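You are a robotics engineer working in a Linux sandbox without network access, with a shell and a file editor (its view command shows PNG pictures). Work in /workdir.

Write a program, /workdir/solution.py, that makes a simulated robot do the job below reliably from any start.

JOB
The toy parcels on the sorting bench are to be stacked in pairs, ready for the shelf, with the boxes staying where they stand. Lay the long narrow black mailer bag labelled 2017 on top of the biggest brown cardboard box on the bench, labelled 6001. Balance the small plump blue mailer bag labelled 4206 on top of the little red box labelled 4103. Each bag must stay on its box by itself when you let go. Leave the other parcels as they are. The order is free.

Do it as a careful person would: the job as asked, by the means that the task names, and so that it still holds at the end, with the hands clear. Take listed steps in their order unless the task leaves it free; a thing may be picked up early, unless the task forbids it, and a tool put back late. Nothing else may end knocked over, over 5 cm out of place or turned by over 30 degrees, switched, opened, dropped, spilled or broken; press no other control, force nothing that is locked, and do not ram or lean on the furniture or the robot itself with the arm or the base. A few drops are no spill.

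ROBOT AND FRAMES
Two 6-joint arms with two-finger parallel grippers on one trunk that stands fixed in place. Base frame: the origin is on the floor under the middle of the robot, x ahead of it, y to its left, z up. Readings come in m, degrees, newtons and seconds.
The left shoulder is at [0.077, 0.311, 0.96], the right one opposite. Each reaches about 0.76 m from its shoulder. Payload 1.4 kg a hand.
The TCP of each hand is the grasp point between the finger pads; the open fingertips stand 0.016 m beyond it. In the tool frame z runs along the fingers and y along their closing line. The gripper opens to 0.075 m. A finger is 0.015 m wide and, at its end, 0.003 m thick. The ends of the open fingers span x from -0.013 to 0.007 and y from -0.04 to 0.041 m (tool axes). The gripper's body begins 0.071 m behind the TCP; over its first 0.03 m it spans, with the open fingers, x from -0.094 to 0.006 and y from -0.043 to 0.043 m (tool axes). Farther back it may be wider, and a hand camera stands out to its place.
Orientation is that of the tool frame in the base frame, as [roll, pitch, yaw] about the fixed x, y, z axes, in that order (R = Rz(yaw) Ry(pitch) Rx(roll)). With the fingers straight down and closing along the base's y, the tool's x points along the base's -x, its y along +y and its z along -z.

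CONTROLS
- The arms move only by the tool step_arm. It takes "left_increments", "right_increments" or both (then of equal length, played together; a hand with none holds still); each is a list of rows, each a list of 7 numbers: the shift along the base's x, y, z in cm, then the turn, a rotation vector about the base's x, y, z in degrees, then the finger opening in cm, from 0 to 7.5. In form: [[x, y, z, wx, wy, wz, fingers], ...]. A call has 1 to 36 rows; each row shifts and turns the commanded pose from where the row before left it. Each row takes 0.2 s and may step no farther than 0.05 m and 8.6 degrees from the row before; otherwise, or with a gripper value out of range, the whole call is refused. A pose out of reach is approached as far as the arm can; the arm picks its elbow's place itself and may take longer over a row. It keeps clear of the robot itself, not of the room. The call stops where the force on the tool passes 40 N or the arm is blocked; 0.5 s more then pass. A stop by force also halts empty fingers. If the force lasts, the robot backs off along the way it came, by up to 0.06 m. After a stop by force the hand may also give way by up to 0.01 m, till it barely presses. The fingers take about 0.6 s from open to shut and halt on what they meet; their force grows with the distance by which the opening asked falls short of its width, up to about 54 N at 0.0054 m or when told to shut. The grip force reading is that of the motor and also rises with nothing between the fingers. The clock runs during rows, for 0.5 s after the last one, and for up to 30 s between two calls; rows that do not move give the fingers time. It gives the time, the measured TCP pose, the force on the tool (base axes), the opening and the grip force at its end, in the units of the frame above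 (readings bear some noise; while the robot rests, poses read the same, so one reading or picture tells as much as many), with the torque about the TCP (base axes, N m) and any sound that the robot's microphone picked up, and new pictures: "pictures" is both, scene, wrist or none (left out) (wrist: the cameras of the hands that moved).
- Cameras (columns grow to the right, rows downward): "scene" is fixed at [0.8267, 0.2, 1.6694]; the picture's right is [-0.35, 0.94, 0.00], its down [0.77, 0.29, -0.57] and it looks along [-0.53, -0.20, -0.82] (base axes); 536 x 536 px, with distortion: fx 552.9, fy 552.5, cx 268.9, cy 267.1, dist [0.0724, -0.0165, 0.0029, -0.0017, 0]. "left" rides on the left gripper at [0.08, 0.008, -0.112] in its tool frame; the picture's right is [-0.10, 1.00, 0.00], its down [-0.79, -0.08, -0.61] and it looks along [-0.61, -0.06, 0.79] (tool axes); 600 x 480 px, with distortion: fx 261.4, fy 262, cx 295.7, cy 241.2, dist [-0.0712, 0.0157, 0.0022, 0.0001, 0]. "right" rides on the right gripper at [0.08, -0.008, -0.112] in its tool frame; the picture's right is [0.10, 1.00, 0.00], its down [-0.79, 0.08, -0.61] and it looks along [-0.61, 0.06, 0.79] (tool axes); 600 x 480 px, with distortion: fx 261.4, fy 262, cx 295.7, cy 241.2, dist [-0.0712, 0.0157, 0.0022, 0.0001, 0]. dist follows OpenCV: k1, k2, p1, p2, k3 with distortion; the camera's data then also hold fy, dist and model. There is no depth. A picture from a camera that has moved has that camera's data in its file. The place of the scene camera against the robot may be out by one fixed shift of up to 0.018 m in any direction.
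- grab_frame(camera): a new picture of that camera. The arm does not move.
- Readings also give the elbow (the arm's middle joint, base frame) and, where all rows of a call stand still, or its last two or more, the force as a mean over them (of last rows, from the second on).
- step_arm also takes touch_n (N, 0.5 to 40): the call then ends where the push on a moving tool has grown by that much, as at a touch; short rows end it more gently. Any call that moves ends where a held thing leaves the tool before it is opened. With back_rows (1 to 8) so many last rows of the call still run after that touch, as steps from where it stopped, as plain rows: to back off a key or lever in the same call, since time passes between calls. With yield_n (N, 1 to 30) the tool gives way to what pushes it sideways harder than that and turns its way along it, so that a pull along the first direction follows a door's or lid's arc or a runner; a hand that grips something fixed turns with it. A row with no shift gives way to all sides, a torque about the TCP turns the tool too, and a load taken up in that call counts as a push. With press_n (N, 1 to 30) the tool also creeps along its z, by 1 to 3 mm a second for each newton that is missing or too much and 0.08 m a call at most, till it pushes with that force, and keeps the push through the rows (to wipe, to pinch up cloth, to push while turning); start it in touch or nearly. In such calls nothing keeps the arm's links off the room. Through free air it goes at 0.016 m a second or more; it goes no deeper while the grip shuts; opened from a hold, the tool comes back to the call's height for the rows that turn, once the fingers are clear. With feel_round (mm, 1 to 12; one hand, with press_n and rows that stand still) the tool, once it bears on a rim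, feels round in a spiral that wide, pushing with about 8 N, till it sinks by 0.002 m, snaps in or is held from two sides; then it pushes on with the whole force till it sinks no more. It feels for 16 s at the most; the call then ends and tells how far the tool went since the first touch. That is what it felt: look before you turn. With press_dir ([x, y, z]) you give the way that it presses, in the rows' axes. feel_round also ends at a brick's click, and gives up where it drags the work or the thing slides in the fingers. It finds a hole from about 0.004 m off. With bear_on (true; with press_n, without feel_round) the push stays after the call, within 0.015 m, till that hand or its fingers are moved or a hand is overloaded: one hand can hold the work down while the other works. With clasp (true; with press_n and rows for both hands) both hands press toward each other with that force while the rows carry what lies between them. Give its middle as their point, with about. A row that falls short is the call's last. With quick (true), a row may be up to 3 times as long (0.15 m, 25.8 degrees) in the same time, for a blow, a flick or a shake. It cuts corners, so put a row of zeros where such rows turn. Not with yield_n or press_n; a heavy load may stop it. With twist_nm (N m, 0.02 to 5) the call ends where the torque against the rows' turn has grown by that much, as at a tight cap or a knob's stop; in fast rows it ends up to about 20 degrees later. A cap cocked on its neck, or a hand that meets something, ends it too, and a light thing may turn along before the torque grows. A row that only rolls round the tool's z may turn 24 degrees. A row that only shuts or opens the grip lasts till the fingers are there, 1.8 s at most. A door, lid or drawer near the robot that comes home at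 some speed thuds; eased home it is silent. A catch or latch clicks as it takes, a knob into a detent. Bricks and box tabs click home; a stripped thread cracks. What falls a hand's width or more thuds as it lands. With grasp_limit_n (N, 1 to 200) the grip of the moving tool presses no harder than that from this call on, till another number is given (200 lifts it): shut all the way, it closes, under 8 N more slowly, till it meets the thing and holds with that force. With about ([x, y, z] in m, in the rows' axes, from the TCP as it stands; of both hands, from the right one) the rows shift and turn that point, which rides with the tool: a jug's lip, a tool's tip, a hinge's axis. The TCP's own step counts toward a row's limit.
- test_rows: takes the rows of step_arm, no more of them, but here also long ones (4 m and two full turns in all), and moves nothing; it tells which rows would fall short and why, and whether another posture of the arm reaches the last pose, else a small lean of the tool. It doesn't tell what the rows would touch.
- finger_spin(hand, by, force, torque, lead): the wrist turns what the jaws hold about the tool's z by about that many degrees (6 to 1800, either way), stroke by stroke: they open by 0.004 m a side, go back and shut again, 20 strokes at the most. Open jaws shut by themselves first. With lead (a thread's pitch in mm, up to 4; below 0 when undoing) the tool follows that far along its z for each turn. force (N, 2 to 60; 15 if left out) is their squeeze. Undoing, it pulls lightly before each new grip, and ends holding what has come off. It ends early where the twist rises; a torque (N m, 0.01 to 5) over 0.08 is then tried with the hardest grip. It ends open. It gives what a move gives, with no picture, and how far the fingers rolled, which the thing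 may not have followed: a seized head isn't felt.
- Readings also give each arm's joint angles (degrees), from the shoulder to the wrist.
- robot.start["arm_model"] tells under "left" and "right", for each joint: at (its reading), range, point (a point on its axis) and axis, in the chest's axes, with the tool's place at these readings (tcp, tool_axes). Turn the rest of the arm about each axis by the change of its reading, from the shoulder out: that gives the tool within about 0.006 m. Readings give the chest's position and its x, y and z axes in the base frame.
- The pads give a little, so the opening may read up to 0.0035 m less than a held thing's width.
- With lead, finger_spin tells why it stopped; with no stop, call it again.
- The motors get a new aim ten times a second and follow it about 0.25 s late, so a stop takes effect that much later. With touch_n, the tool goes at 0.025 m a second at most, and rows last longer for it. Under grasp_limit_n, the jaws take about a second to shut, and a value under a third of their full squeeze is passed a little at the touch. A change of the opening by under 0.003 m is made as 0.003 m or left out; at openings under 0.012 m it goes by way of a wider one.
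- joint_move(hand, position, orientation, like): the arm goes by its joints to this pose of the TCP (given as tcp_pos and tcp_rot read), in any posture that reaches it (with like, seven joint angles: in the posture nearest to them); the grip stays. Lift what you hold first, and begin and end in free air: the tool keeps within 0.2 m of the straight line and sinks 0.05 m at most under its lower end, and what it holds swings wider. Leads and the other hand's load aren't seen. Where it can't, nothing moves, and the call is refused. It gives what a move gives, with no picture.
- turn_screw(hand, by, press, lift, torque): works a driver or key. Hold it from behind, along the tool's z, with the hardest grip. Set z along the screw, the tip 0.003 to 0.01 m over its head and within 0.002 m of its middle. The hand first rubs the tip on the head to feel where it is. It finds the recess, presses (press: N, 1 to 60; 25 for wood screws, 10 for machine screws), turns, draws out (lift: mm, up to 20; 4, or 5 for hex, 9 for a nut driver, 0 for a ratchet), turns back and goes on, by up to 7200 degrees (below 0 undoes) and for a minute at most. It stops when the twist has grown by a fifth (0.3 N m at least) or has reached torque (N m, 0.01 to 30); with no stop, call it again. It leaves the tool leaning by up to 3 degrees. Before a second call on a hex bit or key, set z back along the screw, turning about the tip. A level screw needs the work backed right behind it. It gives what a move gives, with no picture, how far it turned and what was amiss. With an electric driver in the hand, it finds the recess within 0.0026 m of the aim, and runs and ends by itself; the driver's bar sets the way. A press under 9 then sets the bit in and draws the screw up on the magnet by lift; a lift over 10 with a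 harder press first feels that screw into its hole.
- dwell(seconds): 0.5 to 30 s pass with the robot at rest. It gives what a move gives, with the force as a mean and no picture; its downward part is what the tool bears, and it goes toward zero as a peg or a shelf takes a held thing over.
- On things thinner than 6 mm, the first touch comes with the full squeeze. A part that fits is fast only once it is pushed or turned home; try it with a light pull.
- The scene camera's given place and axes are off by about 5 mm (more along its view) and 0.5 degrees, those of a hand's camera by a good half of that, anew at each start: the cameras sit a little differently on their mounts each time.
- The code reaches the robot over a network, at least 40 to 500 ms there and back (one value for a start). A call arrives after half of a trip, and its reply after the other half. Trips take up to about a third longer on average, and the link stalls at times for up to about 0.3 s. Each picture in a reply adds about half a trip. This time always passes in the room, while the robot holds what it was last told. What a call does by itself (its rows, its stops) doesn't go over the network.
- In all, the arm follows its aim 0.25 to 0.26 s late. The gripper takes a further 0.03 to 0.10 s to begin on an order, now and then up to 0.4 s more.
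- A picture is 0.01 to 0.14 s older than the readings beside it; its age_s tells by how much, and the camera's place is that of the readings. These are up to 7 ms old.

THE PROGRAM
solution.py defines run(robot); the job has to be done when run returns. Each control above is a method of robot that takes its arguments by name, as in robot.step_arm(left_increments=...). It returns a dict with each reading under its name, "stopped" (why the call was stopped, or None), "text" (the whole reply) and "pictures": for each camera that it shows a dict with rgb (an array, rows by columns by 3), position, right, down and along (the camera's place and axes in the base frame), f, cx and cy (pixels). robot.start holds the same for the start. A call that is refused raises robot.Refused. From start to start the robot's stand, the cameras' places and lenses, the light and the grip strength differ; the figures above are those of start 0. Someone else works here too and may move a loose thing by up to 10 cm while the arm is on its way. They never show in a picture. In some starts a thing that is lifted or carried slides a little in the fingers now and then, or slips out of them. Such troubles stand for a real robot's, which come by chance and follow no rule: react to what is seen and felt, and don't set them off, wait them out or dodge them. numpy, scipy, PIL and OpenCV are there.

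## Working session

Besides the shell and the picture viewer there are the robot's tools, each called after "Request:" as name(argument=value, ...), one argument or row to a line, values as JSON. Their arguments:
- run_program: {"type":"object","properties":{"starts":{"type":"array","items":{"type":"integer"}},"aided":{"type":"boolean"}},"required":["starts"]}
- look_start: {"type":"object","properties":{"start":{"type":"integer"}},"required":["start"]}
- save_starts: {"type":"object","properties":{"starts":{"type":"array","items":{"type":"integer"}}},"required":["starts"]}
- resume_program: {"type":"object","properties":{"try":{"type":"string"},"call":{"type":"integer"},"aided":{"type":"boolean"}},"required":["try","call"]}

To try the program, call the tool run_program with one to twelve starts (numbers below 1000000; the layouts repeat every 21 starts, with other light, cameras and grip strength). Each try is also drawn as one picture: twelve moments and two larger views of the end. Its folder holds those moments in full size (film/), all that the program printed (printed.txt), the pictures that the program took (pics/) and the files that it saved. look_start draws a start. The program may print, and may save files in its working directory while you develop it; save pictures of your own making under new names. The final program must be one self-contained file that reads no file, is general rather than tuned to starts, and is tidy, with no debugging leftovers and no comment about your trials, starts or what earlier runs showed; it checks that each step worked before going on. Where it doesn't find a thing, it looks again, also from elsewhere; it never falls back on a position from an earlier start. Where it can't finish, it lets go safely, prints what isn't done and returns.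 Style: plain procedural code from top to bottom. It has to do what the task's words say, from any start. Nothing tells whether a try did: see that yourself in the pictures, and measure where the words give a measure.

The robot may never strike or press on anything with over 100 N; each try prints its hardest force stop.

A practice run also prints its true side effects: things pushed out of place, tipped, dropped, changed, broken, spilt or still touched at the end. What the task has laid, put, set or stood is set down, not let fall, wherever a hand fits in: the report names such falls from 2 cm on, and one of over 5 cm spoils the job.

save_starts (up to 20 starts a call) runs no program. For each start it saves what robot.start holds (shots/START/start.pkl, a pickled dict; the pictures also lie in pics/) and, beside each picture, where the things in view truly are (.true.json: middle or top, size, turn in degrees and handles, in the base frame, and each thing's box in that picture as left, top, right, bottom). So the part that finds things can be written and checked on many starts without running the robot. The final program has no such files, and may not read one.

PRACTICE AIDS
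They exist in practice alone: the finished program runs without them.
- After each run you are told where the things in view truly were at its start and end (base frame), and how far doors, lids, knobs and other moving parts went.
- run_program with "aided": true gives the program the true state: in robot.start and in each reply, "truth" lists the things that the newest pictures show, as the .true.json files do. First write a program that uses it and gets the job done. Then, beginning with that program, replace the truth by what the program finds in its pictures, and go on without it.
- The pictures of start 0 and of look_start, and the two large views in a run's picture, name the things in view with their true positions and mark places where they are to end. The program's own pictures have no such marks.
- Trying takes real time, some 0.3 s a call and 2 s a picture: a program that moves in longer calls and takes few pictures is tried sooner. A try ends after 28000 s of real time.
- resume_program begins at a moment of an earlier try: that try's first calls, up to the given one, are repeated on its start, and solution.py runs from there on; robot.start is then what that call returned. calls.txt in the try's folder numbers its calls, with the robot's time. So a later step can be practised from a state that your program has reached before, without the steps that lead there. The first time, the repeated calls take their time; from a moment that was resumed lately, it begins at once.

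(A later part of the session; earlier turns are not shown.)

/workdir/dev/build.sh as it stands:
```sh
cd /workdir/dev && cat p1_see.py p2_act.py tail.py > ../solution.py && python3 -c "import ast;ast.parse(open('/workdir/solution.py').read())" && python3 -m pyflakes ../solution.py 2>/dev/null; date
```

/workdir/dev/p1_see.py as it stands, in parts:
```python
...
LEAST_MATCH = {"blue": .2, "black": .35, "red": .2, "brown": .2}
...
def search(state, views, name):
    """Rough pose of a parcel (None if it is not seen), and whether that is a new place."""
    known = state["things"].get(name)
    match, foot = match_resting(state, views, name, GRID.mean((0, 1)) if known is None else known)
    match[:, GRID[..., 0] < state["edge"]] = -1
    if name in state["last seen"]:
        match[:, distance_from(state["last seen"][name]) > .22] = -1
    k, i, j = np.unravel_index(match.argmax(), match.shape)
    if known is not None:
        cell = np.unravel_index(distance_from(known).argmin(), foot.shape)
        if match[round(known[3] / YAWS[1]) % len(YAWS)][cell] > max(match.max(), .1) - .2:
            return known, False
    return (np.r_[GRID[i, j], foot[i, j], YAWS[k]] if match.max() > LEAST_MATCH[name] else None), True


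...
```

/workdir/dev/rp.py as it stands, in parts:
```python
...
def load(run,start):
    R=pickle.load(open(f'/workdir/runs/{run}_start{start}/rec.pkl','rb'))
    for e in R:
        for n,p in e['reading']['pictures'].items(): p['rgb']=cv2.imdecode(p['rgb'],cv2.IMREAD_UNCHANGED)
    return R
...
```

View /workdir/pics/a.png

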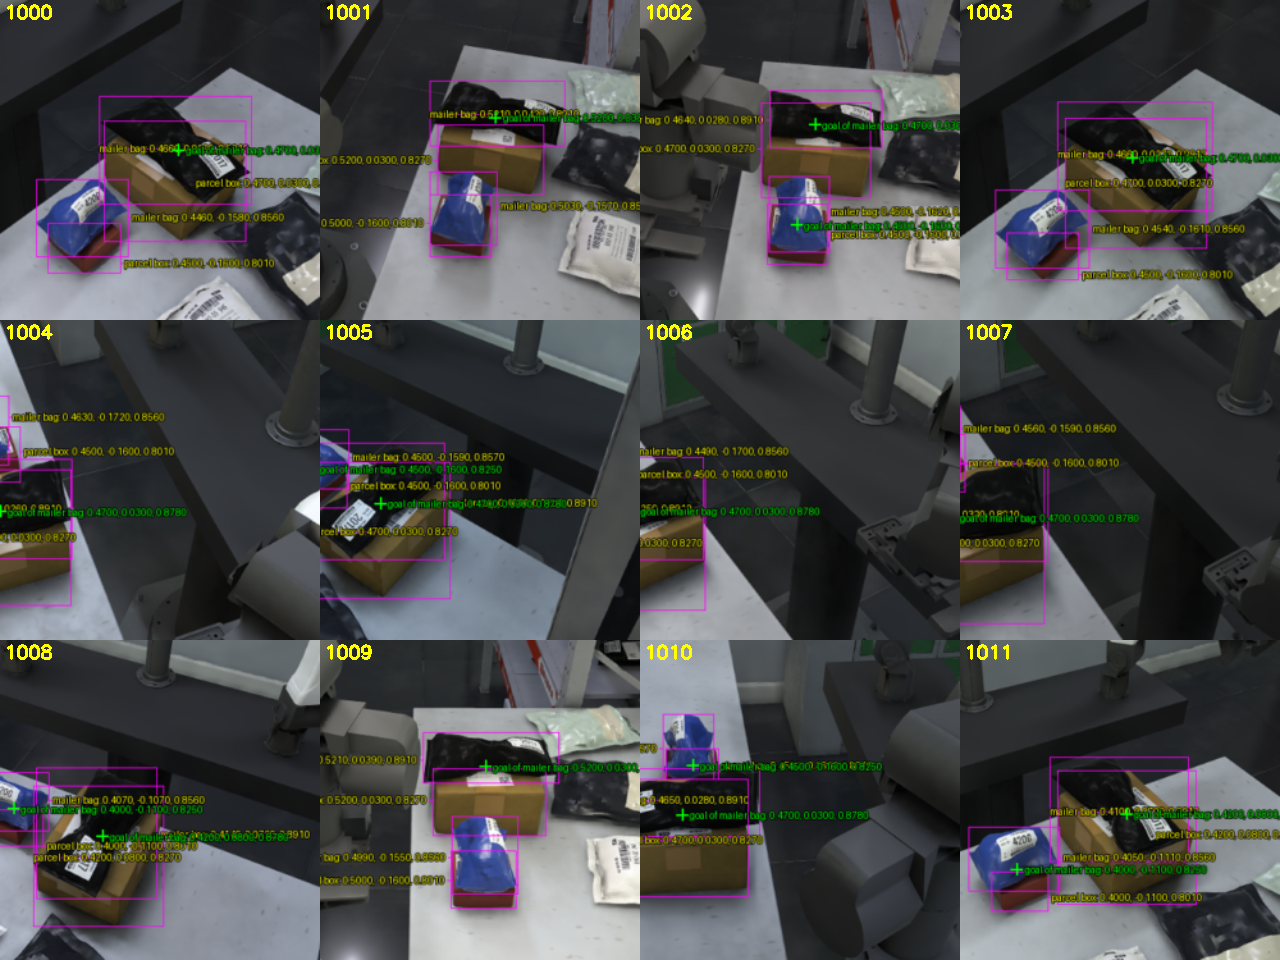

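View /workdir/runs/031_start1001/film.png

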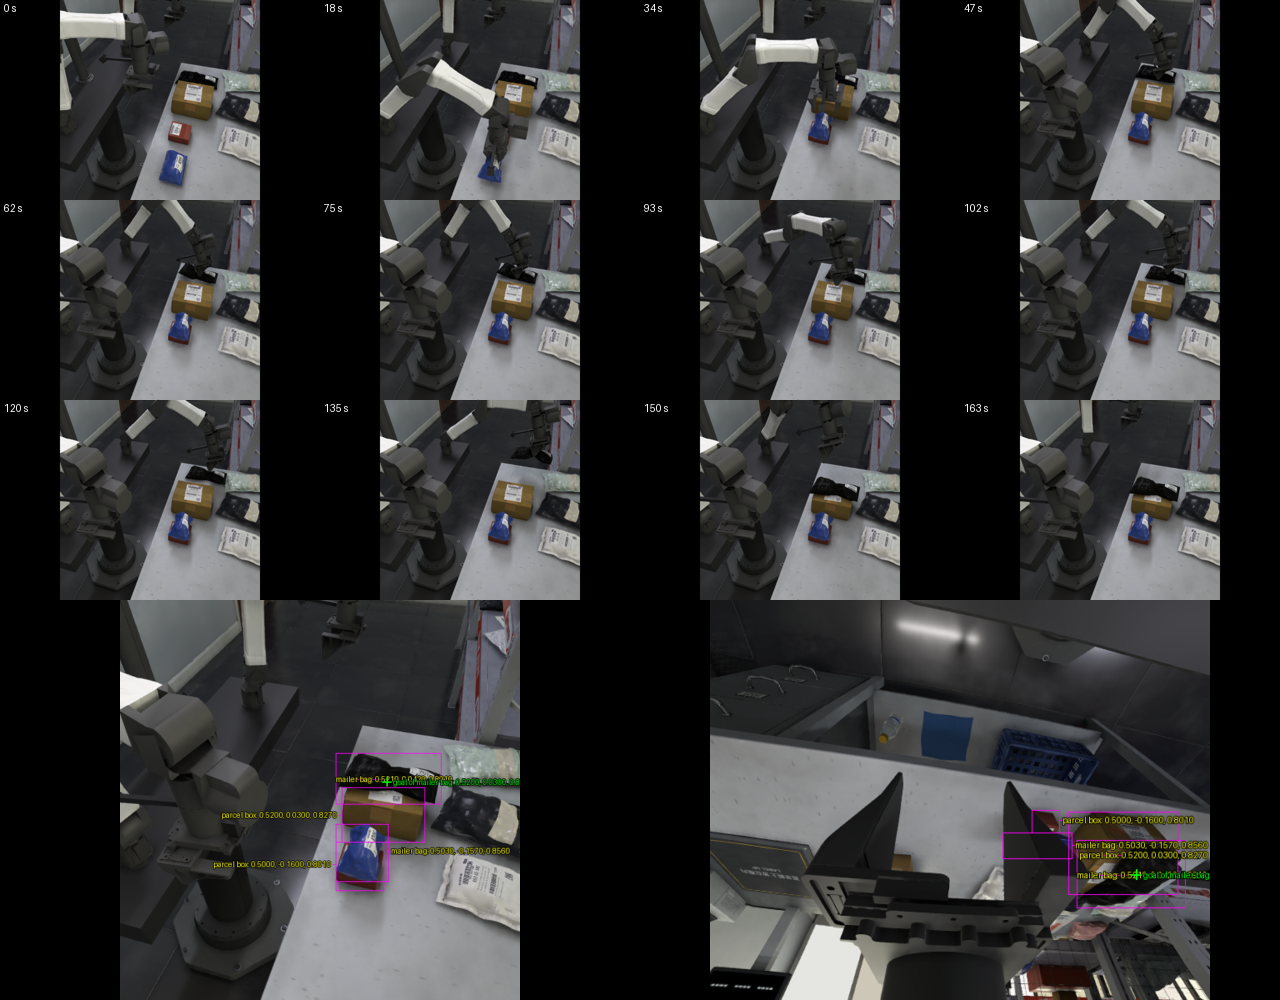

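```bash
cd /workdir/runs; python3 - <<'E'
import json,glob,os,re
for d in sorted(glob.glob('031_start*')):
    o=[]
    for f in sorted(glob.glob(d+'/pics/*_left.json')+glob.glob(d+'/pics/*_right.json'),key=os.path.basename):
        j=json.load(open(f)); j=j.get('camera',j); p=j['position']; n=os.path.basename(f)
        o.append(f"{int(n[:3])}{n[4]}({p[1]*100:.0f},{p[2]*100:.0f})")
    print(d[-4:],len(o),' '.join(o[2:-2]))
E
```

```text
1000 23 1r(-41,108) 2r(-40,101) 4r(-41,94) 11r(-41,100) 12r(-24,101) 15r(-24,98) 21r(-24,104) 22r(-26,110) 24l(25,105) 25l(23,94) 27l(23,89) 39l(23,94) 40l(22,95) 42l(23,88) 49l(23,103) 51l(4,103) 55l(4,99) 61l(4,106) 62l(8,112)
1001 38 1r(-42,108) 2r(-41,99) 4r(-40,93) 11r(-40,99) 12r(-24,101) 16r(-24,97) 22r(-24,105) 23r(-27,110) 25l(23,104) 26l(23,92) 27l(29,104) 28l(29,92) 30l(29,87) 41l(30,92) 42l(30,92) 44l(30,86) 52l(30,101) 55l(4,102) 56l(4,102) 57l(7,105) 58l(29,103) 59l(29,92) 61l(29,87) 72l(30,93) 73l(30,92) 75l(30,87) 82l(30,102) 83l(4,101) 86l(3,98) 91l(4,101) 92l(9,109) 94l(45,111) 94r(-37,112) 95r(-31,111)
1002 31 1r(-42,108) 2r(-40,101) 4r(-39,93) 12r(-39,100) 13r(-39,100) 20r(-39,100) 21r(-41,108) 22r(-41,108) 23r(-39,101) 25r(-39,92) 33r(-39,100) 34r(-23,101) 37r(-23,97) 43r(-23,103) 44r(-25,110) 46l(25,105) 47l(24,95) 49l(24,89) 60l(24,95) 61l(24,95) 63l(25,89) 69l(25,95) 70l(25,105) 71l(4,103) 74l(4,100) 79l(4,106) 80l(9,112)
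1003 26 1r(-41,108) 2r(-40,101) 4r(-46,108) 5r(-45,101) 7r(-45,93) 15r(-45,100) 16r(-24,101) 19r(-24,97) 25r(-24,103) 26r(-26,109) 28l(25,105) 29l(23,94) 31l(23,88) 42l(23,94) 43l(23,94) 45l(23,88) 56l(23,99) 57l(23,102) 58l(4,103) 61l(4,99) 67l(4,105) 68l(8,112)
1004 23 1r(-42,108) 2r(-40,100) 4r(-40,93) 12r(-39,100) 15r(-24,102) 18r(-24,98) 24r(-24,104) 25r(-27,111) 27l(24,105) 28l(24,94) 30l(24,89) 41l(24,94) 42l(24,94) 44l(25,89) 53l(26,104) 55l(5,103) 61l(4,100) 67l(3,104) 68l(9,111)
1005 23 1r(-42,108) 2r(-39,100) 4r(-39,93) 13r(-39,100) 14r(-23,102) 17r(-23,97) 23r(-23,104) 24r(-26,110) 26l(24,105) 27l(24,95) 29l(23,89) 42l(24,94) 43l(23,94) 45l(24,88) 52l(24,103) 53l(3,104) 56l(3,100) 62l(3,104) 63l(8,111)
1006 25 1r(-42,108) 2r(-40,100) 3r(-48,108) 4r(-46,100) 6r(-46,94) 12r(-46,100) 13r(-25,102) 16r(-24,98) 22r(-24,104) 23r(-27,110) 26l(24,105) 27l(23,94) 29l(23,88) 42l(22,93) 43l(22,94) 45l(23,88) 55l(24,104) 56l(3,103) 62l(3,99) 68l(3,105) 69l(8,112)
1007 24 1r(-42,108) 2r(-40,101) 4r(-40,93) 12r(-40,100) 13r(-24,101) 16r(-23,97) 22r(-23,103) 23r(-26,109) 25l(25,105) 26l(24,94) 28l(24,89) 40l(24,94) 41l(24,94) 42l(23,94) 44l(22,88) 56l(22,104) 57l(4,103) 60l(4,100) 66l(2,103) 67l(8,112)
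1008 23 2r(-38,108) 3r(-36,101) 5r(-36,93) 12r(-35,100) 13r(-19,101) 16r(-19,97) 22r(-19,103) 23r(-21,109) 25l(30,105) 26l(29,97) 28l(28,90) 38l(28,96) 39l(28,97) 41l(30,90) 56l(30,105) 57l(9,105) 60l(9,101) 66l(9,107) 67l(12,112)
1009 26 1r(-42,108) 2r(-40,101) 3r(-48,107) 4r(-47,101) 6r(-46,94) 13r(-46,101) 14r(-24,100) 17r(-23,97) 23r(-23,104) 24r(-26,110) 26l(25,104) 27l(23,91) 29l(23,86) 40l(24,92) 41l(24,93) 43l(24,87) 49l(24,103) 50l(13,102) 51l(4,101) 54l(4,98) 60l(4,103) 61l(8,110)
1010 23 1r(-43,107) 2r(-40,100) 4r(-40,93) 17r(-40,100) 18r(-24,101) 21r(-24,97) 27r(-24,104) 28r(-26,110) 30l(24,105) 31l(24,93) 33l(23,88) 45l(23,93) 46l(24,94) 48l(24,88) 59l(24,103) 60l(4,103) 63l(4,99) 69l(4,105) 70l(9,112)
1011 27 2r(-37,108) 3r(-35,101) 4r(-38,108) 5r(-36,100) 7r(-36,93) 17r(-36,100) 19r(-19,101) 22r(-18,97) 28r(-18,103) 29r(-21,109) 31l(29,105) 32l(28,97) 34l(28,90) 46l(27,96) 55l(27,95) 56l(28,96) 57l(35,96) 59l(35,90) 65l(35,106) 66l(8,105) 69l(9,101) 75l(9,107) 76l(12,112)
```

```bash
cd /workdir/runs; python3 - <<'E'
import cv2,numpy as np
T=[]
for s,ks,h in (('1002',(4,12,13,21),'right'),('1011',(34,46,55,56),'left'),('1001',(52,55,56,57),'left')):
    row=[]
    for k in ks:
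        im=cv2.imread(f'031_start{s}/pics/{k:03d}_{h}.png')[::-1,::-1]
        im=(255*(cv2.resize(im,(340,272))/255.)**.7).astype(np.uint8); cv2.putText(im,f'{s} {k}',(4,18),0,.6,(0,255,255),2); row.append(im)
    T.append(np.hstack(row))
cv2.imwrite('/workdir/pics/a.png',np.vstack(T))
E
```

```text
(no output)
```

View /workdir/pics/a.png

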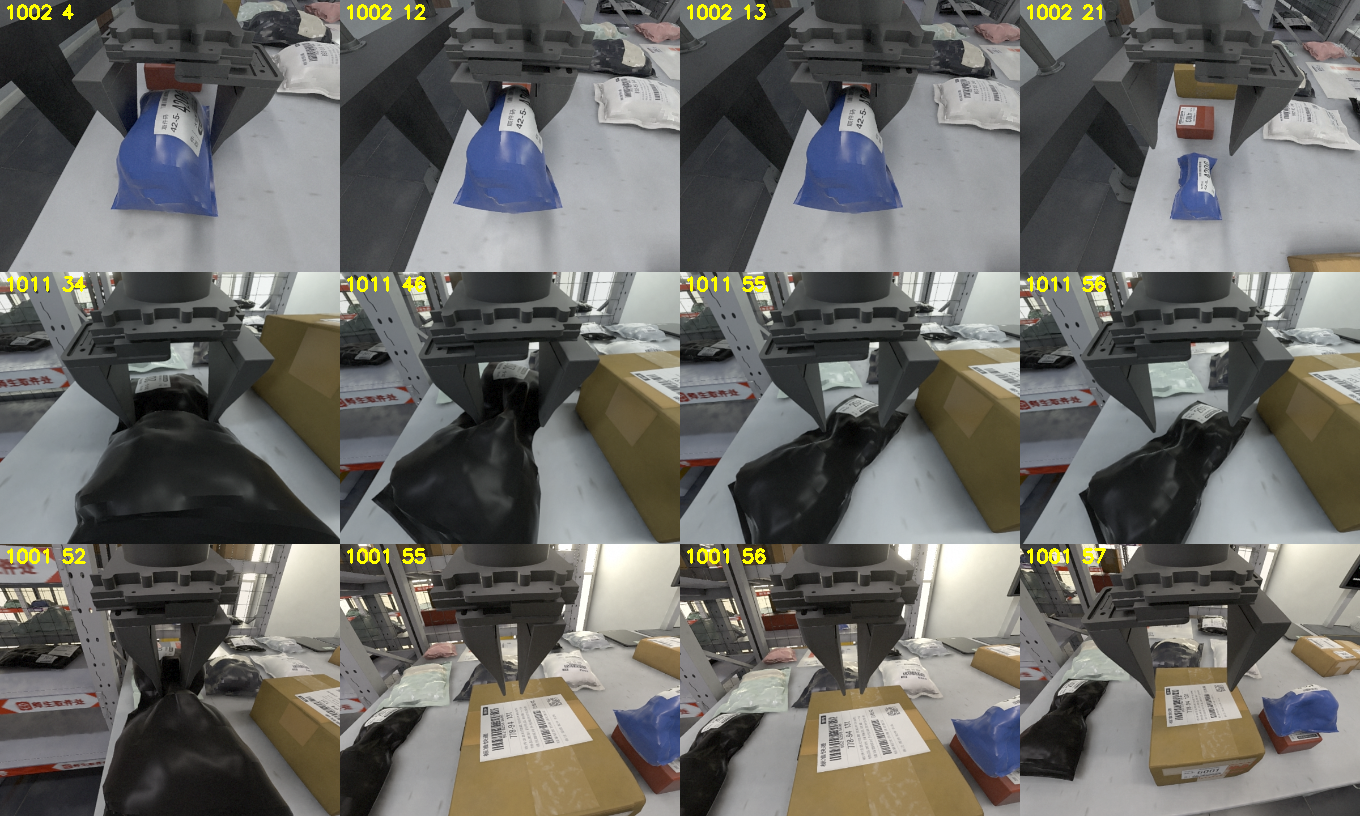

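```bash
cd /workdir/runs; cat 031_start1002/pics/012_right.json | tr -d ' \n' | cut -c1-700; echo; sed -n 1,24p 031_start1002/calls.txt | tr '\n' ';'; python3 - <<'E'
import cv2,numpy as np
row=[]
for k in (2,4,12,33):
    im=cv2.imread(f'031_start1002/pics/{k:03d}_scene.png')
    im=cv2.resize(im,(400,400)); cv2.putText(im,f'{k}',(4,18),0,.6,(0,255,255),2); row.append(im)
cv2.imwrite('/workdir/pics/a.png',np.hstack(row))
E
```

```text
{"position":[0.4787,-0.3934,1.0012],"right":[-0.9878,-0.1553,0.0066],"down":[-0.1172,0.7719,0.6247],"along":[-0.1022,0.6165,-0.7808],"f":261.4,"cx":295.7,"cy":241.2,"fy":262.0,"dist":[-0.0712,0.0157,0.0022,0.0001,0],"model":"radial","age_s":0.021}

1 5.1 s step_arm;2 7.9 s step_arm;3 9.9 s step_arm;4 11.9 s step_arm;5 13.7 s step_arm;6 15.3 s step_arm;7 16.2 s step_arm;8 17.6 s step_arm;9 18.8 s step_arm;10 20.9 s step_arm;11 22.4 s step_arm;12 23.8 s step_arm;13 26.4 s step_arm;14 27.4 s step_arm;15 28.9 s step_arm;16 30.5 s step_arm;17 32.2 s step_arm;18 33.0 s step_arm;19 34.8 s step_arm;20 36.9 s step_arm;21 39.5 s step_arm;22 41.5 s step_arm;23 43.5 s step_arm;24 45.4 s step_arm;
```

View /workdir/pics/a.png

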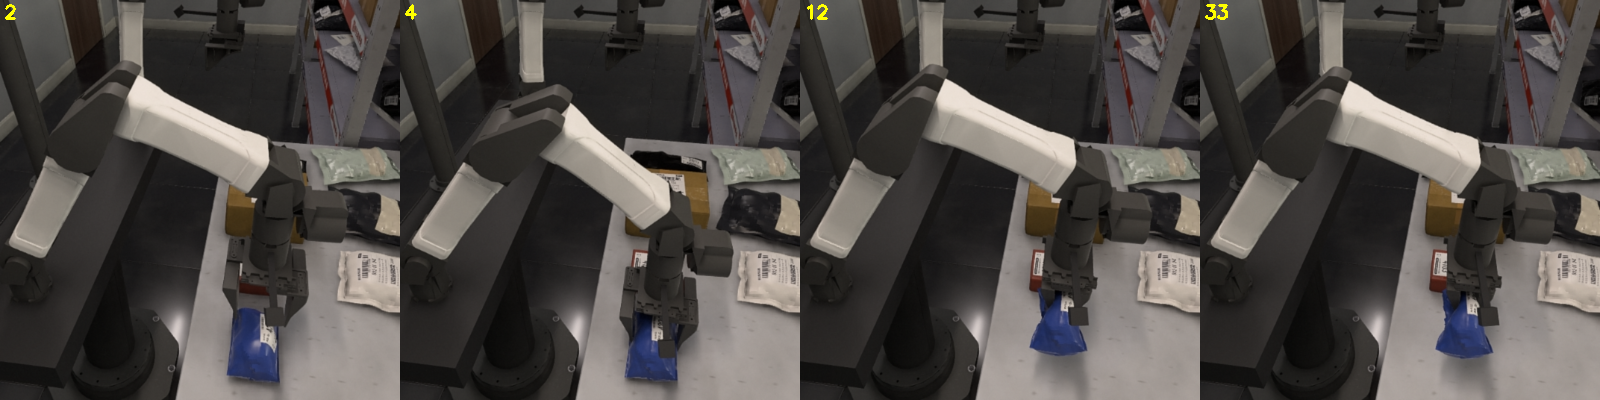

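```bash
sh /workdir/dev/build.sh
```

```text
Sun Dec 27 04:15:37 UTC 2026
```

Request:
run_program(
  starts=[1002],
  aided=true,
)

```text
start 1002: the program ran to its end; ended at 109 s after 57 calls; force stops 0; side effects: none; picture: runs/032_start1002/film.png
truly, at the start (base frame, m): mailer bag middle [0.466, 0.226, 0.805], turned 0.0 degrees; parcel box middle [0.47, 0.03, 0.827], turned -90.0 degrees; mailer bag middle [0.46, -0.32, 0.821], turned -90.0 degrees; parcel box middle [0.45, -0.16, 0.801], turned -90.0 degrees
truly, at the end (base frame, m): mailer bag middle [0.467, 0.022, 0.891]; parcel box middle [0.47, 0.03, 0.827], turned -90.0 degrees; mailer bag middle [0.45, -0.161, 0.856]; parcel box middle [0.45, -0.16, 0.801], turned -90.0 degrees
The blue bag 4206 lies on the red box 4103, 0.1 cm from its middle.
The black bag 2017 lies on the brown box 6001, 0.9 cm from its middle.
```

```bash
cd /workdir/dev; cp sol_final1.py ../solution.py; python3 brief.py 032 1002 | cut -c1-200; echo; echo "lowest 'still' scores of things kept, over earlier runs:"; cat ../runs/01[0-6]_*/log.txt ../runs/03[02]_*/log.txt | grep -o "\(red\|brown\|blue\|black\) -\?[0-9.]*/-\?[0-9.]*" | awk '{split($2,a,"/"); if (a[2]<0.03) print $1,a[2],a[1]}' | sort -k1,1 -k2,2n | awk '{c[$1]++; if (c[$1]<=14) printf "%s %s(%s); ",$1,$2,$3} END{print ""; for(k in c) print k,c[k]}'
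```

```text
== 1002
0  :: blue 0.45 [463,-319,783] 90 | red 1.36 [454,-158,780] 180 | black 0.47 [477,220,782] 176 | brown 1.20 [475,34,780] 0
1 r t5 [462,-338,968] o75 g0.1 :: blue 1.44/1.44 [465,-315,779] 90 | red 0.79/0.79 [455,-155,779] 1
2 r t8 [467,-317,895] o75 g0.1 :: blue 0.97/0.97 [465,-313,778] 90 | red 0.45/0.44 [453,-152,780] 1
   way right [90.  0.  0. 15.]
3 r t13 [464,-313,814] o75 g0.1 :: blue 0.50/0.49 [461,-313,782] 93 | red 0.00/0.00 [453,-152,781] 1
4 r t22 [464,-312,890] o24 g6.0 :: blue  [461,-310,852] 94 | red 0.00/-0.10 [453,-152,780] 1 s[-3,2,0]
5 r t26 [457,-153,902] o24 g5.7 :: blue  [453,-151,864] 96 | red 0.36/0.36 [449,-151,783] 1 s[-4,2,-1]
6 r t30 [449,-151,864] o24 g5.3 :: blue  [446,-149,826] 96 | red 0.26/0.25 [451,-150,782] 180 s[-3,2,-1] /outcome placed /hang 0.47 1.18
7 r t39 [439,-173,989] o75 g0.0 :: blue 1.20/1.18 [452,-153,821] 93 | red 0.10/0.08 [452,-151,782] 0
8 l t46 [449,228,940] o75 g0.1 :: black 0.98/0.74 [476,226,779] 179 | brown 1.17/1.17 [473,28,783] 180
9 l t49 [471,226,856] o75 g0.0 :: black 0.73/0.72 [473,229,780] 2 | brown 1.16/1.16 [474,29,783] 179
   way left [ 2. 15.  0. 16.]
10 l t53 [476,227,807] o75 g0.1 :: black 0.58/0.57 [471,230,784] 4 | brown 0.65/0.65 [474,30,781] 179 /hang 0.12 0.57
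11 l t69 [469,230,861] o74 g0.0 :: black 0.64/0.64 [470,235,778] 2 | brown 1.20/1.20 [473,28,782] 179
   way left [ 2. 15.  0. 15.]
12 l t73 [470,234,800] o74 g0.1 :: black 0.60/0.57 [468,233,780] 1 | brown 0.61/0.61 [473,29,782] 180
13 l t85 [480,241,949] o21 g5.2 :: black  [486,229,923] 178 | brown 1.09/1.09 [472,29,781] 180 s[3,-11,4]
14 l t89 [469,30,948] o20 g3.4 :: black  [472,28,919] 6 | brown 0.57/0.57 [474,29,778] 179 s[0,-2,2]
15 l t94 [469,28,904] o18 g4.9 :: black  [463,25,879] 3 | brown 0.50/0.50 [474,29,782] 179 s[-10,-3,4] /outcome placed /hang 0.34 0.96
16 l t103 [402,56,1025] o75 g0.2 :: black 1.07/1.07 [474,21,878] 2 | brown 0.56/0.56 [474,29,781] 180
17 l t107 [257,435,1007] o75 g0.0 :: black 0.55/0.55 [471,24,875] 2 | brown 0.53/0.53 [476,30,781] 179

lowest 'still' scores of things kept, over earlier runs:
black -0.77(0.81); black -0.53(0.91); black -0.43(0.64); black -0.42(0.81); black -0.36(0.66); black -0.24(0.59); black -0.16(0.80); black -0.15(0.62); black -0.09(0.00); black -0.08(0.03); black -0.08(0.05); black -0.08(0.94); black -0.07(0.05); black -0.07(0.06); blue -1.33(1.26); blue -1.01(1.06); blue -0.97(0.72); blue -0.85(1.60); blue -0.84(1.40); blue -0.83(1.45); blue -0.74(0.96); blue -0.64(0.77); blue -0.62(0.50); blue -0.61(1.51); blue -0.56(1.56); blue -0.49(1.18); blue -0.46(1.01); blue -0.42(0.87); brown 0.00(0.01); brown 0.02(0.02); red -0.50(0.39); red -0.38(0.82); red -0.10(0.00); red -0.08(0.00); red -0.08(0.01); red -0.07(-0.00); red -0.07(0.00); red -0.05(0.00); red -0.05(0.00); red -0.05(0.00); red -0.04(0.00); red -0.04(0.00); red -0.04(0.00); red -0.04(0.00); 
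brown 2
red 91
black 39
blue 38
```

```bash
cd /workdir/dev; python3 - <<'E'
s=open('p1_see.py').read()
def rep(a,b):
    global s
    assert s.count(a)==1,(s.count(a),a); s=s.replace(a,b)
rep('''    """Rough pose of a parcel (None if it is not seen), and whether that is a new place."""''',
'''    """Rough pose of a parcel (None if it is lost), and whether that is a new place.
    A known parcel keeps its place, even if hidden, until that place is seen bare or another matches much better."""''')
rep('''    if known is not None:
        cell = np''','''    found = match.max() > LEAST_MATCH[name]
    if known is not None:
        cell = np''')
rep("[cell] > max(match.max(), .1) - .2:","[cell] > (match.max() if found else 0) - .2:")
rep("if match.max() > LEAST_MATCH[name] else None), True","if found else None), True")
open('p1_see.py','w').write(s)
E
awk 'length>120' p1_see.py p2_act.py; sh build.sh
```

```text
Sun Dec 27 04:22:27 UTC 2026
```

Request:
run_program(
  starts=[2000,2001,2002,2003,2004,2005,2006,2007,2008,2009,2010,2011],
)

```text
start 2000: the program ran to its end; ended at 151 s after 84 calls; force stops 0; side effects: none; picture: runs/033_start2000/film.png
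truly, at the start (base frame, m): mailer bag middle [0.466, 0.226, 0.805], turned 0.0 degrees; parcel box middle [0.47, 0.03, 0.827], turned -90.0 degrees; mailer bag middle [0.46, -0.32, 0.821], turned -90.0 degrees; parcel box middle [0.45, -0.16, 0.801], turned -90.0 degrees
truly, at the end (base frame, m): mailer bag middle [0.468, 0.03, 0.891]; parcel box middle [0.47, 0.03, 0.827], turned -90.0 degrees; mailer bag middle [0.454, -0.162, 0.856]; parcel box middle [0.45, -0.16, 0.801], turned -90.0 degrees
The blue bag 4206 lies on the red box 4103, 0.2 cm from its middle.
The black bag 2017 lies on the brown box 6001, 0.2 cm from its middle.

start 2001: the program ran to its end; ended at 133 s after 64 calls; force stops 0; side effects: none; picture: runs/033_start2001/film.png
truly, at the start (base frame, m): mailer bag middle [0.416, 0.276, 0.805], turned 0.0 degrees; parcel box middle [0.42, 0.08, 0.827], turned -90.0 degrees; mailer bag middle [0.41, -0.27, 0.821], turned -90.0 degrees; parcel box middle [0.4, -0.11, 0.801], turned -90.0 degrees; mailer bag middle [0.682, -0.089, 0.807], turned -90.0 degrees
truly, at the end (base frame, m): mailer bag middle [0.421, 0.094, 0.891]; parcel box middle [0.42, 0.08, 0.827], turned -90.0 degrees; mailer bag middle [0.399, -0.108, 0.856]; parcel box middle [0.4, -0.11, 0.801], turned -90.0 degrees; parcel box middle [0.65, -0.425, 0.815], turned -84.0 degrees
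The blue bag 4206 lies on the red box 4103, 0.5 cm from its middle.
The black bag 2017 lies on the brown box 6001, 1.7 cm from its middle.

start 2002: the program ran to its end; ended at 113 s after 61 calls; force stops 0; side effects: none; picture: runs/033_start2002/film.png
truly, at the start (base frame, m): mailer bag middle [0.516, 0.226, 0.805], turned 0.0 degrees; parcel box middle [0.52, 0.03, 0.827], turned -90.0 degrees; mailer bag middle [0.51, -0.32, 0.821], turned -90.0 degrees; parcel box middle [0.5, -0.16, 0.801], turned -90.0 degrees
truly, at the end (base frame, m): mailer bag middle [0.513, 0.019, 0.892]; parcel box middle [0.52, 0.03, 0.827], turned -90.0 degrees; mailer bag middle [0.505, -0.157, 0.856]; parcel box middle [0.5, -0.16, 0.801], turned -90.0 degrees
The blue bag 4206 lies on the red box 4103, 0.5 cm from its middle.
The black bag 2017 lies on the brown box 6001, 1.2 cm from its middle.

start 2003: the program ran to its end; ended at 133 s after 62 calls; force stops 0; side effects: none; picture: runs/033_start2003/film.png
truly, at the start (base frame, m): mailer bag middle [0.466, 0.226, 0.805], turned 0.0 degrees; parcel box middle [0.47, 0.03, 0.827], turned -90.0 degrees; mailer bag middle [0.46, -0.32, 0.821], turned -90.0 degrees; parcel box middle [0.45, -0.16, 0.801], turned -90.0 degrees
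truly, at the end (base frame, m): mailer bag middle [0.469, 0.026, 0.892]; parcel box middle [0.47, 0.03, 0.827], turned -90.0 degrees; mailer bag middle [0.453, -0.159, 0.856]; parcel box middle [0.45, -0.16, 0.801], turned -90.0 degrees
The blue bag 4206 lies on the red box 4103, 0.3 cm from its middle.
The black bag 2017 lies on the brown box 6001, 0.6 cm from its middle.

start 2004: the program ran to its end; ended at 128 s after 68 calls; force stops 0; side effects: none; picture: runs/033_start2004/film.png
truly, at the start (base frame, m): mailer bag middle [0.416, 0.276, 0.805], turned 0.0 degrees; parcel box middle [0.42, 0.08, 0.827], turned -90.0 degrees; mailer bag middle [0.41, -0.27, 0.821], turned -90.0 degrees; parcel box middle [0.4, -0.11, 0.801], turned -90.0 degrees; mailer bag middle [0.682, -0.089, 0.807], turned -90.0 degrees
truly, at the end (base frame, m): mailer bag middle [0.409, 0.081, 0.891]; parcel box middle [0.42, 0.08, 0.827], turned -90.0 degrees; mailer bag middle [0.459, -0.174, 0.855]; parcel box middle [0.454, -0.173, 0.801], turned -86.0 degrees; parcel box middle [0.65, -0.425, 0.815], turned -84.0 degrees
The blue bag 4206 lies on the red box 4103, 0.4 cm from its middle.
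The black bag 2017 lies on the brown box 6001, 1.1 cm from its middle.

start 2005: the program ran to its end; ended at 115 s after 62 calls; force stops 0; side effects: none; picture: runs/033_start2005/film.png
truly, at the start (base frame, m): mailer bag middle [0.516, 0.226, 0.805], turned 0.0 degrees; parcel box middle [0.52, 0.03, 0.827], turned -90.0 degrees; mailer bag middle [0.51, -0.32, 0.821], turned -90.0 degrees; parcel box middle [0.5, -0.16, 0.801], turned -90.0 degrees
truly, at the end (base frame, m): mailer bag middle [0.518, 0.03, 0.891]; parcel box middle [0.52, 0.03, 0.827], turned -90.0 degrees; mailer bag middle [0.502, -0.157, 0.857]; parcel box middle [0.5, -0.16, 0.801], turned -90.0 degrees
The blue bag 4206 lies on the red box 4103, 0.2 cm from its middle.
The black bag 2017 lies on the brown box 6001, 0.5 cm from its middle.

start 2006: the program ran to its end; ended at 138 s after 62 calls; force stops 0; side effects: none; picture: runs/033_start2006/film.png
truly, at the start (base frame, m): mailer bag middle [0.466, 0.226, 0.805], turned 0.0 degrees; parcel box middle [0.47, 0.03, 0.827], turned -90.0 degrees; mailer bag middle [0.46, -0.32, 0.821], turned -90.0 degrees; parcel box middle [0.45, -0.16, 0.801], turned -90.0 degrees
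truly, at the end (base frame, m): mailer bag middle [0.461, 0.027, 0.891]; parcel box middle [0.47, 0.03, 0.827], turned -90.0 degrees; mailer bag middle [0.454, -0.158, 0.856]; parcel box middle [0.45, -0.16, 0.801], turned -90.0 degrees
The blue bag 4206 lies on the red box 4103, 0.6 cm from its middle.
The black bag 2017 lies on the brown box 6001, 0.8 cm from its middle.

start 2007: the program ran to its end; ended at 116 s after 59 calls; force stops 0; side effects: none; picture: runs/033_start2007/film.png
truly, at the start (base frame, m): mailer bag middle [0.516, 0.226, 0.805], turned 0.0 degrees; parcel box middle [0.52, 0.03, 0.827], turned -90.0 degrees; mailer bag middle [0.51, -0.32, 0.821], turned -90.0 degrees; parcel box middle [0.5, -0.16, 0.801], turned -90.0 degrees
truly, at the end (base frame, m): mailer bag middle [0.521, 0.029, 0.892]; parcel box middle [0.52, 0.03, 0.827], turned -90.0 degrees; mailer bag middle [0.502, -0.155, 0.857]; parcel box middle [0.5, -0.16, 0.801], turned -90.0 degrees
The blue bag 4206 lies on the red box 4103, 0.3 cm from its middle.
The black bag 2017 lies on the brown box 6001, 0.2 cm from its middle.

start 2008: the program ran to its end; ended at 155 s after 85 calls; force stops 0; side effects: none; picture: runs/033_start2008/film.png
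truly, at the start (base frame, m): mailer bag middle [0.466, 0.226, 0.805], turned 0.0 degrees; parcel box middle [0.47, 0.03, 0.827], turned -90.0 degrees; mailer bag middle [0.46, -0.32, 0.821], turned -90.0 degrees; parcel box middle [0.45, -0.16, 0.801], turned -90.0 degrees
truly, at the end (base frame, m): mailer bag middle [0.48, 0.022, 0.891]; parcel box middle [0.47, 0.03, 0.827], turned -90.0 degrees; mailer bag middle [0.455, -0.16, 0.856]; parcel box middle [0.45, -0.16, 0.801], turned -90.0 degrees
The blue bag 4206 lies on the red box 4103, 0.3 cm from its middle.
The black bag 2017 lies on the brown box 6001, 1.2 cm from its middle.

start 2009: the program ran to its end; ended at 138 s after 62 calls; force stops 0; side effects: none; picture: runs/033_start2009/film.png
truly, at the start (base frame, m): mailer bag middle [0.516, 0.226, 0.805], turned 0.0 degrees; parcel box middle [0.52, 0.03, 0.827], turned -90.0 degrees; mailer bag middle [0.51, -0.32, 0.821], turned -90.0 degrees; parcel box middle [0.5, -0.16, 0.801], turned -90.0 degrees
truly, at the end (base frame, m): mailer bag middle [0.519, 0.031, 0.892]; parcel box middle [0.52, 0.03, 0.827], turned -90.0 degrees; mailer bag middle [0.501, -0.165, 0.857]; parcel box middle [0.5, -0.16, 0.801], turned -90.0 degrees
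The blue bag 4206 lies on the red box 4103, 0.7 cm from its middle.
The black bag 2017 lies on the brown box 6001, 0.3 cm from its middle.

start 2010: the program ran to its end; ended at 113 s after 57 calls; force stops 0; side effects: none; picture: runs/033_start2010/film.png
truly, at the start (base frame, m): mailer bag middle [0.466, 0.226, 0.805], turned 0.0 degrees; parcel box middle [0.47, 0.03, 0.827], turned -90.0 degrees; mailer bag middle [0.46, -0.32, 0.821], turned -90.0 degrees; parcel box middle [0.45, -0.16, 0.801], turned -90.0 degrees
truly, at the end (base frame, m): mailer bag middle [0.467, 0.029, 0.891]; parcel box middle [0.47, 0.03, 0.827], turned -90.0 degrees; mailer bag middle [0.446, -0.157, 0.856]; parcel box middle [0.45, -0.16, 0.801], turned -90.0 degrees
The blue bag 4206 lies on the red box 4103, 0.7 cm from its middle.
The black bag 2017 lies on the brown box 6001, 0.4 cm from its middle.

start 2011: the program ran to its end; ended at 110 s after 60 calls; force stops 0; side effects: none; picture: runs/033_start2011/film.png
truly, at the start (base frame, m): mailer bag middle [0.466, 0.226, 0.805], turned 0.0 degrees; parcel box middle [0.47, 0.03, 0.827], turned -90.0 degrees; mailer bag middle [0.46, -0.32, 0.821], turned -90.0 degrees; parcel box middle [0.45, -0.16, 0.801], turned -90.0 degrees
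truly, at the end (base frame, m): mailer bag middle [0.464, 0.029, 0.892]; parcel box middle [0.47, 0.03, 0.827], turned -90.0 degrees; mailer bag middle [0.456, -0.16, 0.855]; parcel box middle [0.45, -0.16, 0.801], turned -90.0 degrees
The blue bag 4206 lies on the red box 4103, 0.4 cm from its middle.
The black bag 2017 lies on the brown box 6001, 0.6 cm from its middle.
```

```bash
cd /workdir/dev; python3 scan.py 033
```

```text
033/2000 w 5 h-0.40 11:black[17,31,-5] LOST
033/2001 w 3 h-0.32 2:blue[16,-65,2]
033/2002 w 3 h-0.44 2:blue[-33,-69,1]
033/2003 w 3 h-0.29 9:black[-6,53,2]
033/2004 w 3 h-0.32 6:red[54,-61,1]
033/2005 w 3 h-0.43 9:black[2,92,-1]
033/2006 w 3 h-0.39 11:black[10,-24,-8]
033/2007 w 3 h-0.45 2:blue[-36,53,0]
033/2008 w 5 h-0.26 2:blue[-56,-75,1] LOST
033/2009 w 3 h-0.64 0:black-MISS 1:black-MISS 2:blue[-60,47,4] 2:black-MISS 3:black-MISS 4:black-MISS 5:black-MISS 6:black-MISS 7:black-MISS 8:black-MISS 9:black-MISS AGAINST -0.01 [460. 160.] [-0.  1.]
033/2010 w 3 h-0.38 
033/2011 w 3 h-0.44 
```

```bash
cd /workdir/dev; cat p1_see.py p2_act.py > ../solution.py; cp ../solution.py sol_final2.py; grep -nc "pickle\|truth\|NOTE\|open(" ../solution.py; python3 brief.py 033 2009 | sed -n 11,15p | cut -c1-170
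```

```text
0
8 r t39 [500,-162,862] o26 g5.3 :: blue  [499,-165,820] 92 | red 0.19/0.19 [499,-164,781] 1 s[-2,-3,-5] /outcome placed /hang 0.49 1.19
9 r t49 [473,-191,988] o75 g0.0 :: blue 1.25/1.25 [501,-166,820] 89 | red 0.07/0.07 [499,-162,781] 1 /outcome against -0.01 [460. 160.] [-0.  1.]
10 l t57 [429,166,982] o75 g0.0 :: black 0.74 [524,229,775] 1 | brown 1.23/1.14 [524,26,781] 0
11 l t60 [482,228,935] o75 g0.0 :: black 0.83/0.83 [527,229,777] 1 | brown 1.16/1.16 [526,27,782] 0
12 l t63 [519,229,852] o75 g0.0 :: black 0.67/0.65 [526,229,782] 3 | brown 1.24/1.23 [526,30,783] 0
```

Request:
run_program(
  starts=[30000,30001,30002,30003,30004,30005,30006,30007,30008,30009,30010,30011],
)

```text
start 30000: the program ran to its end; ended at 126 s after 59 calls; force stops 0; side effects: none; picture: runs/034_start30000/film.png
truly, at the start (base frame, m): mailer bag middle [0.516, 0.226, 0.805], turned 0.0 degrees; parcel box middle [0.52, 0.03, 0.827], turned -90.0 degrees; mailer bag middle [0.51, -0.32, 0.821], turned -90.0 degrees; parcel box middle [0.5, -0.16, 0.801], turned -90.0 degrees
truly, at the end (base frame, m): mailer bag middle [0.513, 0.029, 0.891]; parcel box middle [0.52, 0.03, 0.827], turned -90.0 degrees; mailer bag middle [0.5, -0.157, 0.856]; parcel box middle [0.5, -0.16, 0.801], turned -90.0 degrees
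The blue bag 4206 lies on the red box 4103, 0.3 cm from its middle.
The black bag 2017 lies on the brown box 6001, 0.5 cm from its middle.

start 30001: the program ran to its end; ended at 178 s after 82 calls; force stops 0; side effects: none; picture: runs/034_start30001/film.png
truly, at the start (base frame, m): mailer bag middle [0.466, 0.226, 0.805], turned 0.0 degrees; parcel box middle [0.47, 0.03, 0.827], turned -90.0 degrees; mailer bag middle [0.46, -0.32, 0.821], turned -90.0 degrees; parcel box middle [0.45, -0.16, 0.801], turned -90.0 degrees
truly, at the end (base frame, m): mailer bag middle [0.465, 0.025, 0.891]; parcel box middle [0.47, 0.03, 0.827], turned -90.0 degrees; mailer bag middle [0.464, -0.159, 0.855]; parcel box middle [0.45, -0.16, 0.801], turned -90.0 degrees
The blue bag 4206 lies on the red box 4103, 1.1 cm from its middle.
The black bag 2017 lies on the brown box 6001, 0.7 cm from its middle.

start 30002: the program ran to its end; ended at 105 s after 58 calls; force stops 1, the hardest at 40 N; side effects: none; picture: runs/034_start30002/film.png
truly, at the start (base frame, m): mailer bag middle [0.516, 0.226, 0.805], turned 0.0 degrees; parcel box middle [0.52, 0.03, 0.827], turned -90.0 degrees; mailer bag middle [0.51, -0.32, 0.821], turned -90.0 degrees; parcel box middle [0.5, -0.16, 0.801], turned -90.0 degrees
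truly, at the end (base frame, m): mailer bag middle [0.514, 0.029, 0.891]; parcel box middle [0.52, 0.03, 0.827], turned -90.0 degrees; mailer bag middle [0.502, -0.162, 0.857]; parcel box middle [0.5, -0.16, 0.801], turned -90.0 degrees
The blue bag 4206 lies on the red box 4103, 0.2 cm from its middle.
The black bag 2017 lies on the brown box 6001, 0.6 cm from its middle.

start 30003: the program ran to its end; ended at 120 s after 57 calls; force stops 0; side effects: none; picture: runs/034_start30003/film.png
truly, at the start (base frame, m): mailer bag middle [0.466, 0.226, 0.805], turned 0.0 degrees; parcel box middle [0.47, 0.03, 0.827], turned -90.0 degrees; mailer bag middle [0.46, -0.32, 0.821], turned -90.0 degrees; parcel box middle [0.45, -0.16, 0.801], turned -90.0 degrees
truly, at the end (base frame, m): mailer bag middle [0.464, 0.025, 0.891]; parcel box middle [0.47, 0.03, 0.827], turned -90.0 degrees; mailer bag middle [0.455, -0.161, 0.855]; parcel box middle [0.45, -0.16, 0.801], turned -90.0 degrees
The blue bag 4206 lies on the red box 4103, 0.5 cm from its middle.
The black bag 2017 lies on the brown box 6001, 0.7 cm from its middle.

start 30004: the program ran to its end; ended at 116 s after 56 calls; force stops 0; side effects: none; picture: runs/034_start30004/film.png
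truly, at the start (base frame, m): mailer bag middle [0.466, 0.226, 0.805], turned 0.0 degrees; parcel box middle [0.47, 0.03, 0.827], turned -90.0 degrees; mailer bag middle [0.46, -0.32, 0.821], turned -90.0 degrees; parcel box middle [0.45, -0.16, 0.801], turned -90.0 degrees
truly, at the end (base frame, m): mailer bag middle [0.466, 0.028, 0.891]; parcel box middle [0.47, 0.03, 0.827], turned -90.0 degrees; mailer bag middle [0.451, -0.165, 0.856]; parcel box middle [0.45, -0.16, 0.801], turned -90.0 degrees
The blue bag 4206 lies on the red box 4103, 0.6 cm from its middle.
The black bag 2017 lies on the brown box 6001, 0.5 cm from its middle.

start 30005: the program ran to its end; ended at 148 s after 62 calls; force stops 0; side effects: none; picture: runs/034_start30005/film.png
truly, at the start (base frame, m): mailer bag middle [0.466, 0.226, 0.805], turned 0.0 degrees; parcel box middle [0.47, 0.03, 0.827], turned -90.0 degrees; mailer bag middle [0.46, -0.32, 0.821], turned -90.0 degrees; parcel box middle [0.45, -0.16, 0.801], turned -90.0 degrees
truly, at the end (base frame, m): mailer bag middle [0.468, 0.028, 0.891]; parcel box middle [0.47, 0.03, 0.827], turned -90.0 degrees; mailer bag middle [0.454, -0.161, 0.856]; parcel box middle [0.45, -0.16, 0.801], turned -90.0 degrees
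The blue bag 4206 lies on the red box 4103, 0.2 cm from its middle.
The black bag 2017 lies on the brown box 6001, 0.3 cm from its middle.

start 30006: the program ran to its end; ended at 143 s after 60 calls; force stops 0; side effects: none; picture: runs/034_start30006/film.png
truly, at the start (base frame, m): mailer bag middle [0.466, 0.226, 0.805], turned 0.0 degrees; parcel box middle [0.47, 0.03, 0.827], turned -90.0 degrees; mailer bag middle [0.46, -0.32, 0.821], turned -90.0 degrees; parcel box middle [0.45, -0.16, 0.801], turned -90.0 degrees
truly, at the end (base frame, m): mailer bag middle [0.467, 0.032, 0.891]; parcel box middle [0.47, 0.03, 0.827], turned -90.0 degrees; mailer bag middle [0.452, -0.159, 0.856]; parcel box middle [0.45, -0.16, 0.801], turned -90.0 degrees
The blue bag 4206 lies on the red box 4103, 0.2 cm from its middle.
The black bag 2017 lies on the brown box 6001, 0.6 cm from its middle.

start 30007: the program ran to its end; ended at 133 s after 70 calls; force stops 0; side effects: none; picture: runs/034_start30007/film.png
truly, at the start (base frame, m): mailer bag middle [0.466, 0.226, 0.805], turned 0.0 degrees; parcel box middle [0.47, 0.03, 0.827], turned -90.0 degrees; mailer bag middle [0.46, -0.32, 0.821], turned -90.0 degrees; parcel box middle [0.45, -0.16, 0.801], turned -90.0 degrees
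truly, at the end (base frame, m): mailer bag middle [0.461, 0.023, 0.891]; parcel box middle [0.47, 0.03, 0.827], turned -90.0 degrees; mailer bag middle [0.396, -0.206, 0.856]; parcel box middle [0.389, -0.204, 0.801], turned -86.0 degrees
The blue bag 4206 lies on the red box 4103, 0.5 cm from its middle.
The black bag 2017 lies on the brown box 6001, 1.0 cm from its middle.

start 30008: the program ran to its end; ended at 105 s after 55 calls; force stops 0; side effects: none; picture: runs/034_start30008/film.png
truly, at the start (base frame, m): mailer bag middle [0.466, 0.226, 0.805], turned 0.0 degrees; parcel box middle [0.47, 0.03, 0.827], turned -90.0 degrees; mailer bag middle [0.46, -0.32, 0.821], turned -90.0 degrees; parcel box middle [0.45, -0.16, 0.801], turned -90.0 degrees
truly, at the end (base frame, m): mailer bag middle [0.462, 0.031, 0.891]; parcel box middle [0.47, 0.03, 0.827], turned -90.0 degrees; mailer bag middle [0.459, -0.162, 0.856]; parcel box middle [0.45, -0.16, 0.801], turned -90.0 degrees
The blue bag 4206 lies on the red box 4103, 0.7 cm from its middle.
The black bag 2017 lies on the brown box 6001, 0.8 cm from its middle.

start 30009: the program ran to its end; ended at 128 s after 63 calls; force stops 0; side effects: none; picture: runs/034_start30009/film.png
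truly, at the start (base frame, m): mailer bag middle [0.416, 0.276, 0.805], turned 0.0 degrees; parcel box middle [0.42, 0.08, 0.827], turned -90.0 degrees; mailer bag middle [0.41, -0.27, 0.821], turned -90.0 degrees; parcel box middle [0.4, -0.11, 0.801], turned -90.0 degrees; mailer bag middle [0.682, -0.089, 0.807], turned -90.0 degrees
truly, at the end (base frame, m): mailer bag middle [0.419, 0.07, 0.891]; parcel box middle [0.42, 0.08, 0.827], turned -90.0 degrees; mailer bag middle [0.404, -0.11, 0.856]; parcel box middle [0.4, -0.11, 0.801], turned -90.0 degrees; parcel box middle [0.65, -0.425, 0.815], turned -84.0 degrees
The blue bag 4206 lies on the red box 4103, 0.1 cm from its middle.
The black bag 2017 lies on the brown box 6001, 0.5 cm from its middle.

start 30010: the program ran to its end; ended at 108 s after 55 calls; force stops 0; side effects: none; picture: runs/034_start30010/film.png
truly, at the start (base frame, m): mailer bag middle [0.516, 0.226, 0.805], turned 0.0 degrees; parcel box middle [0.52, 0.03, 0.827], turned -90.0 degrees; mailer bag middle [0.51, -0.32, 0.821], turned -90.0 degrees; parcel box middle [0.5, -0.16, 0.801], turned -90.0 degrees
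truly, at the end (base frame, m): mailer bag middle [0.514, 0.028, 0.891]; parcel box middle [0.52, 0.03, 0.827], turned -90.0 degrees; mailer bag middle [0.498, -0.16, 0.856]; parcel box middle [0.5, -0.16, 0.801], turned -90.0 degrees
The blue bag 4206 lies on the red box 4103, 0.4 cm from its middle.
The black bag 2017 lies on the brown box 6001, 0.4 cm from its middle.

start 30011: the program ran to its end; ended at 133 s after 60 calls; force stops 0; side effects: none; picture: runs/034_start30011/film.png
truly, at the start (base frame, m): mailer bag middle [0.466, 0.226, 0.805], turned 0.0 degrees; parcel box middle [0.47, 0.03, 0.827], turned -90.0 degrees; mailer bag middle [0.46, -0.32, 0.821], turned -90.0 degrees; parcel box middle [0.45, -0.16, 0.801], turned -90.0 degrees
truly, at the end (base frame, m): mailer bag middle [0.468, 0.028, 0.891]; parcel box middle [0.47, 0.03, 0.827], turned -90.0 degrees; mailer bag middle [0.455, -0.154, 0.857]; parcel box middle [0.45, -0.16, 0.801], turned -90.0 degrees
The blue bag 4206 lies on the red box 4103, 0.5 cm from its middle.
The black bag 2017 lies on the brown box 6001, 0.7 cm from its middle.
```

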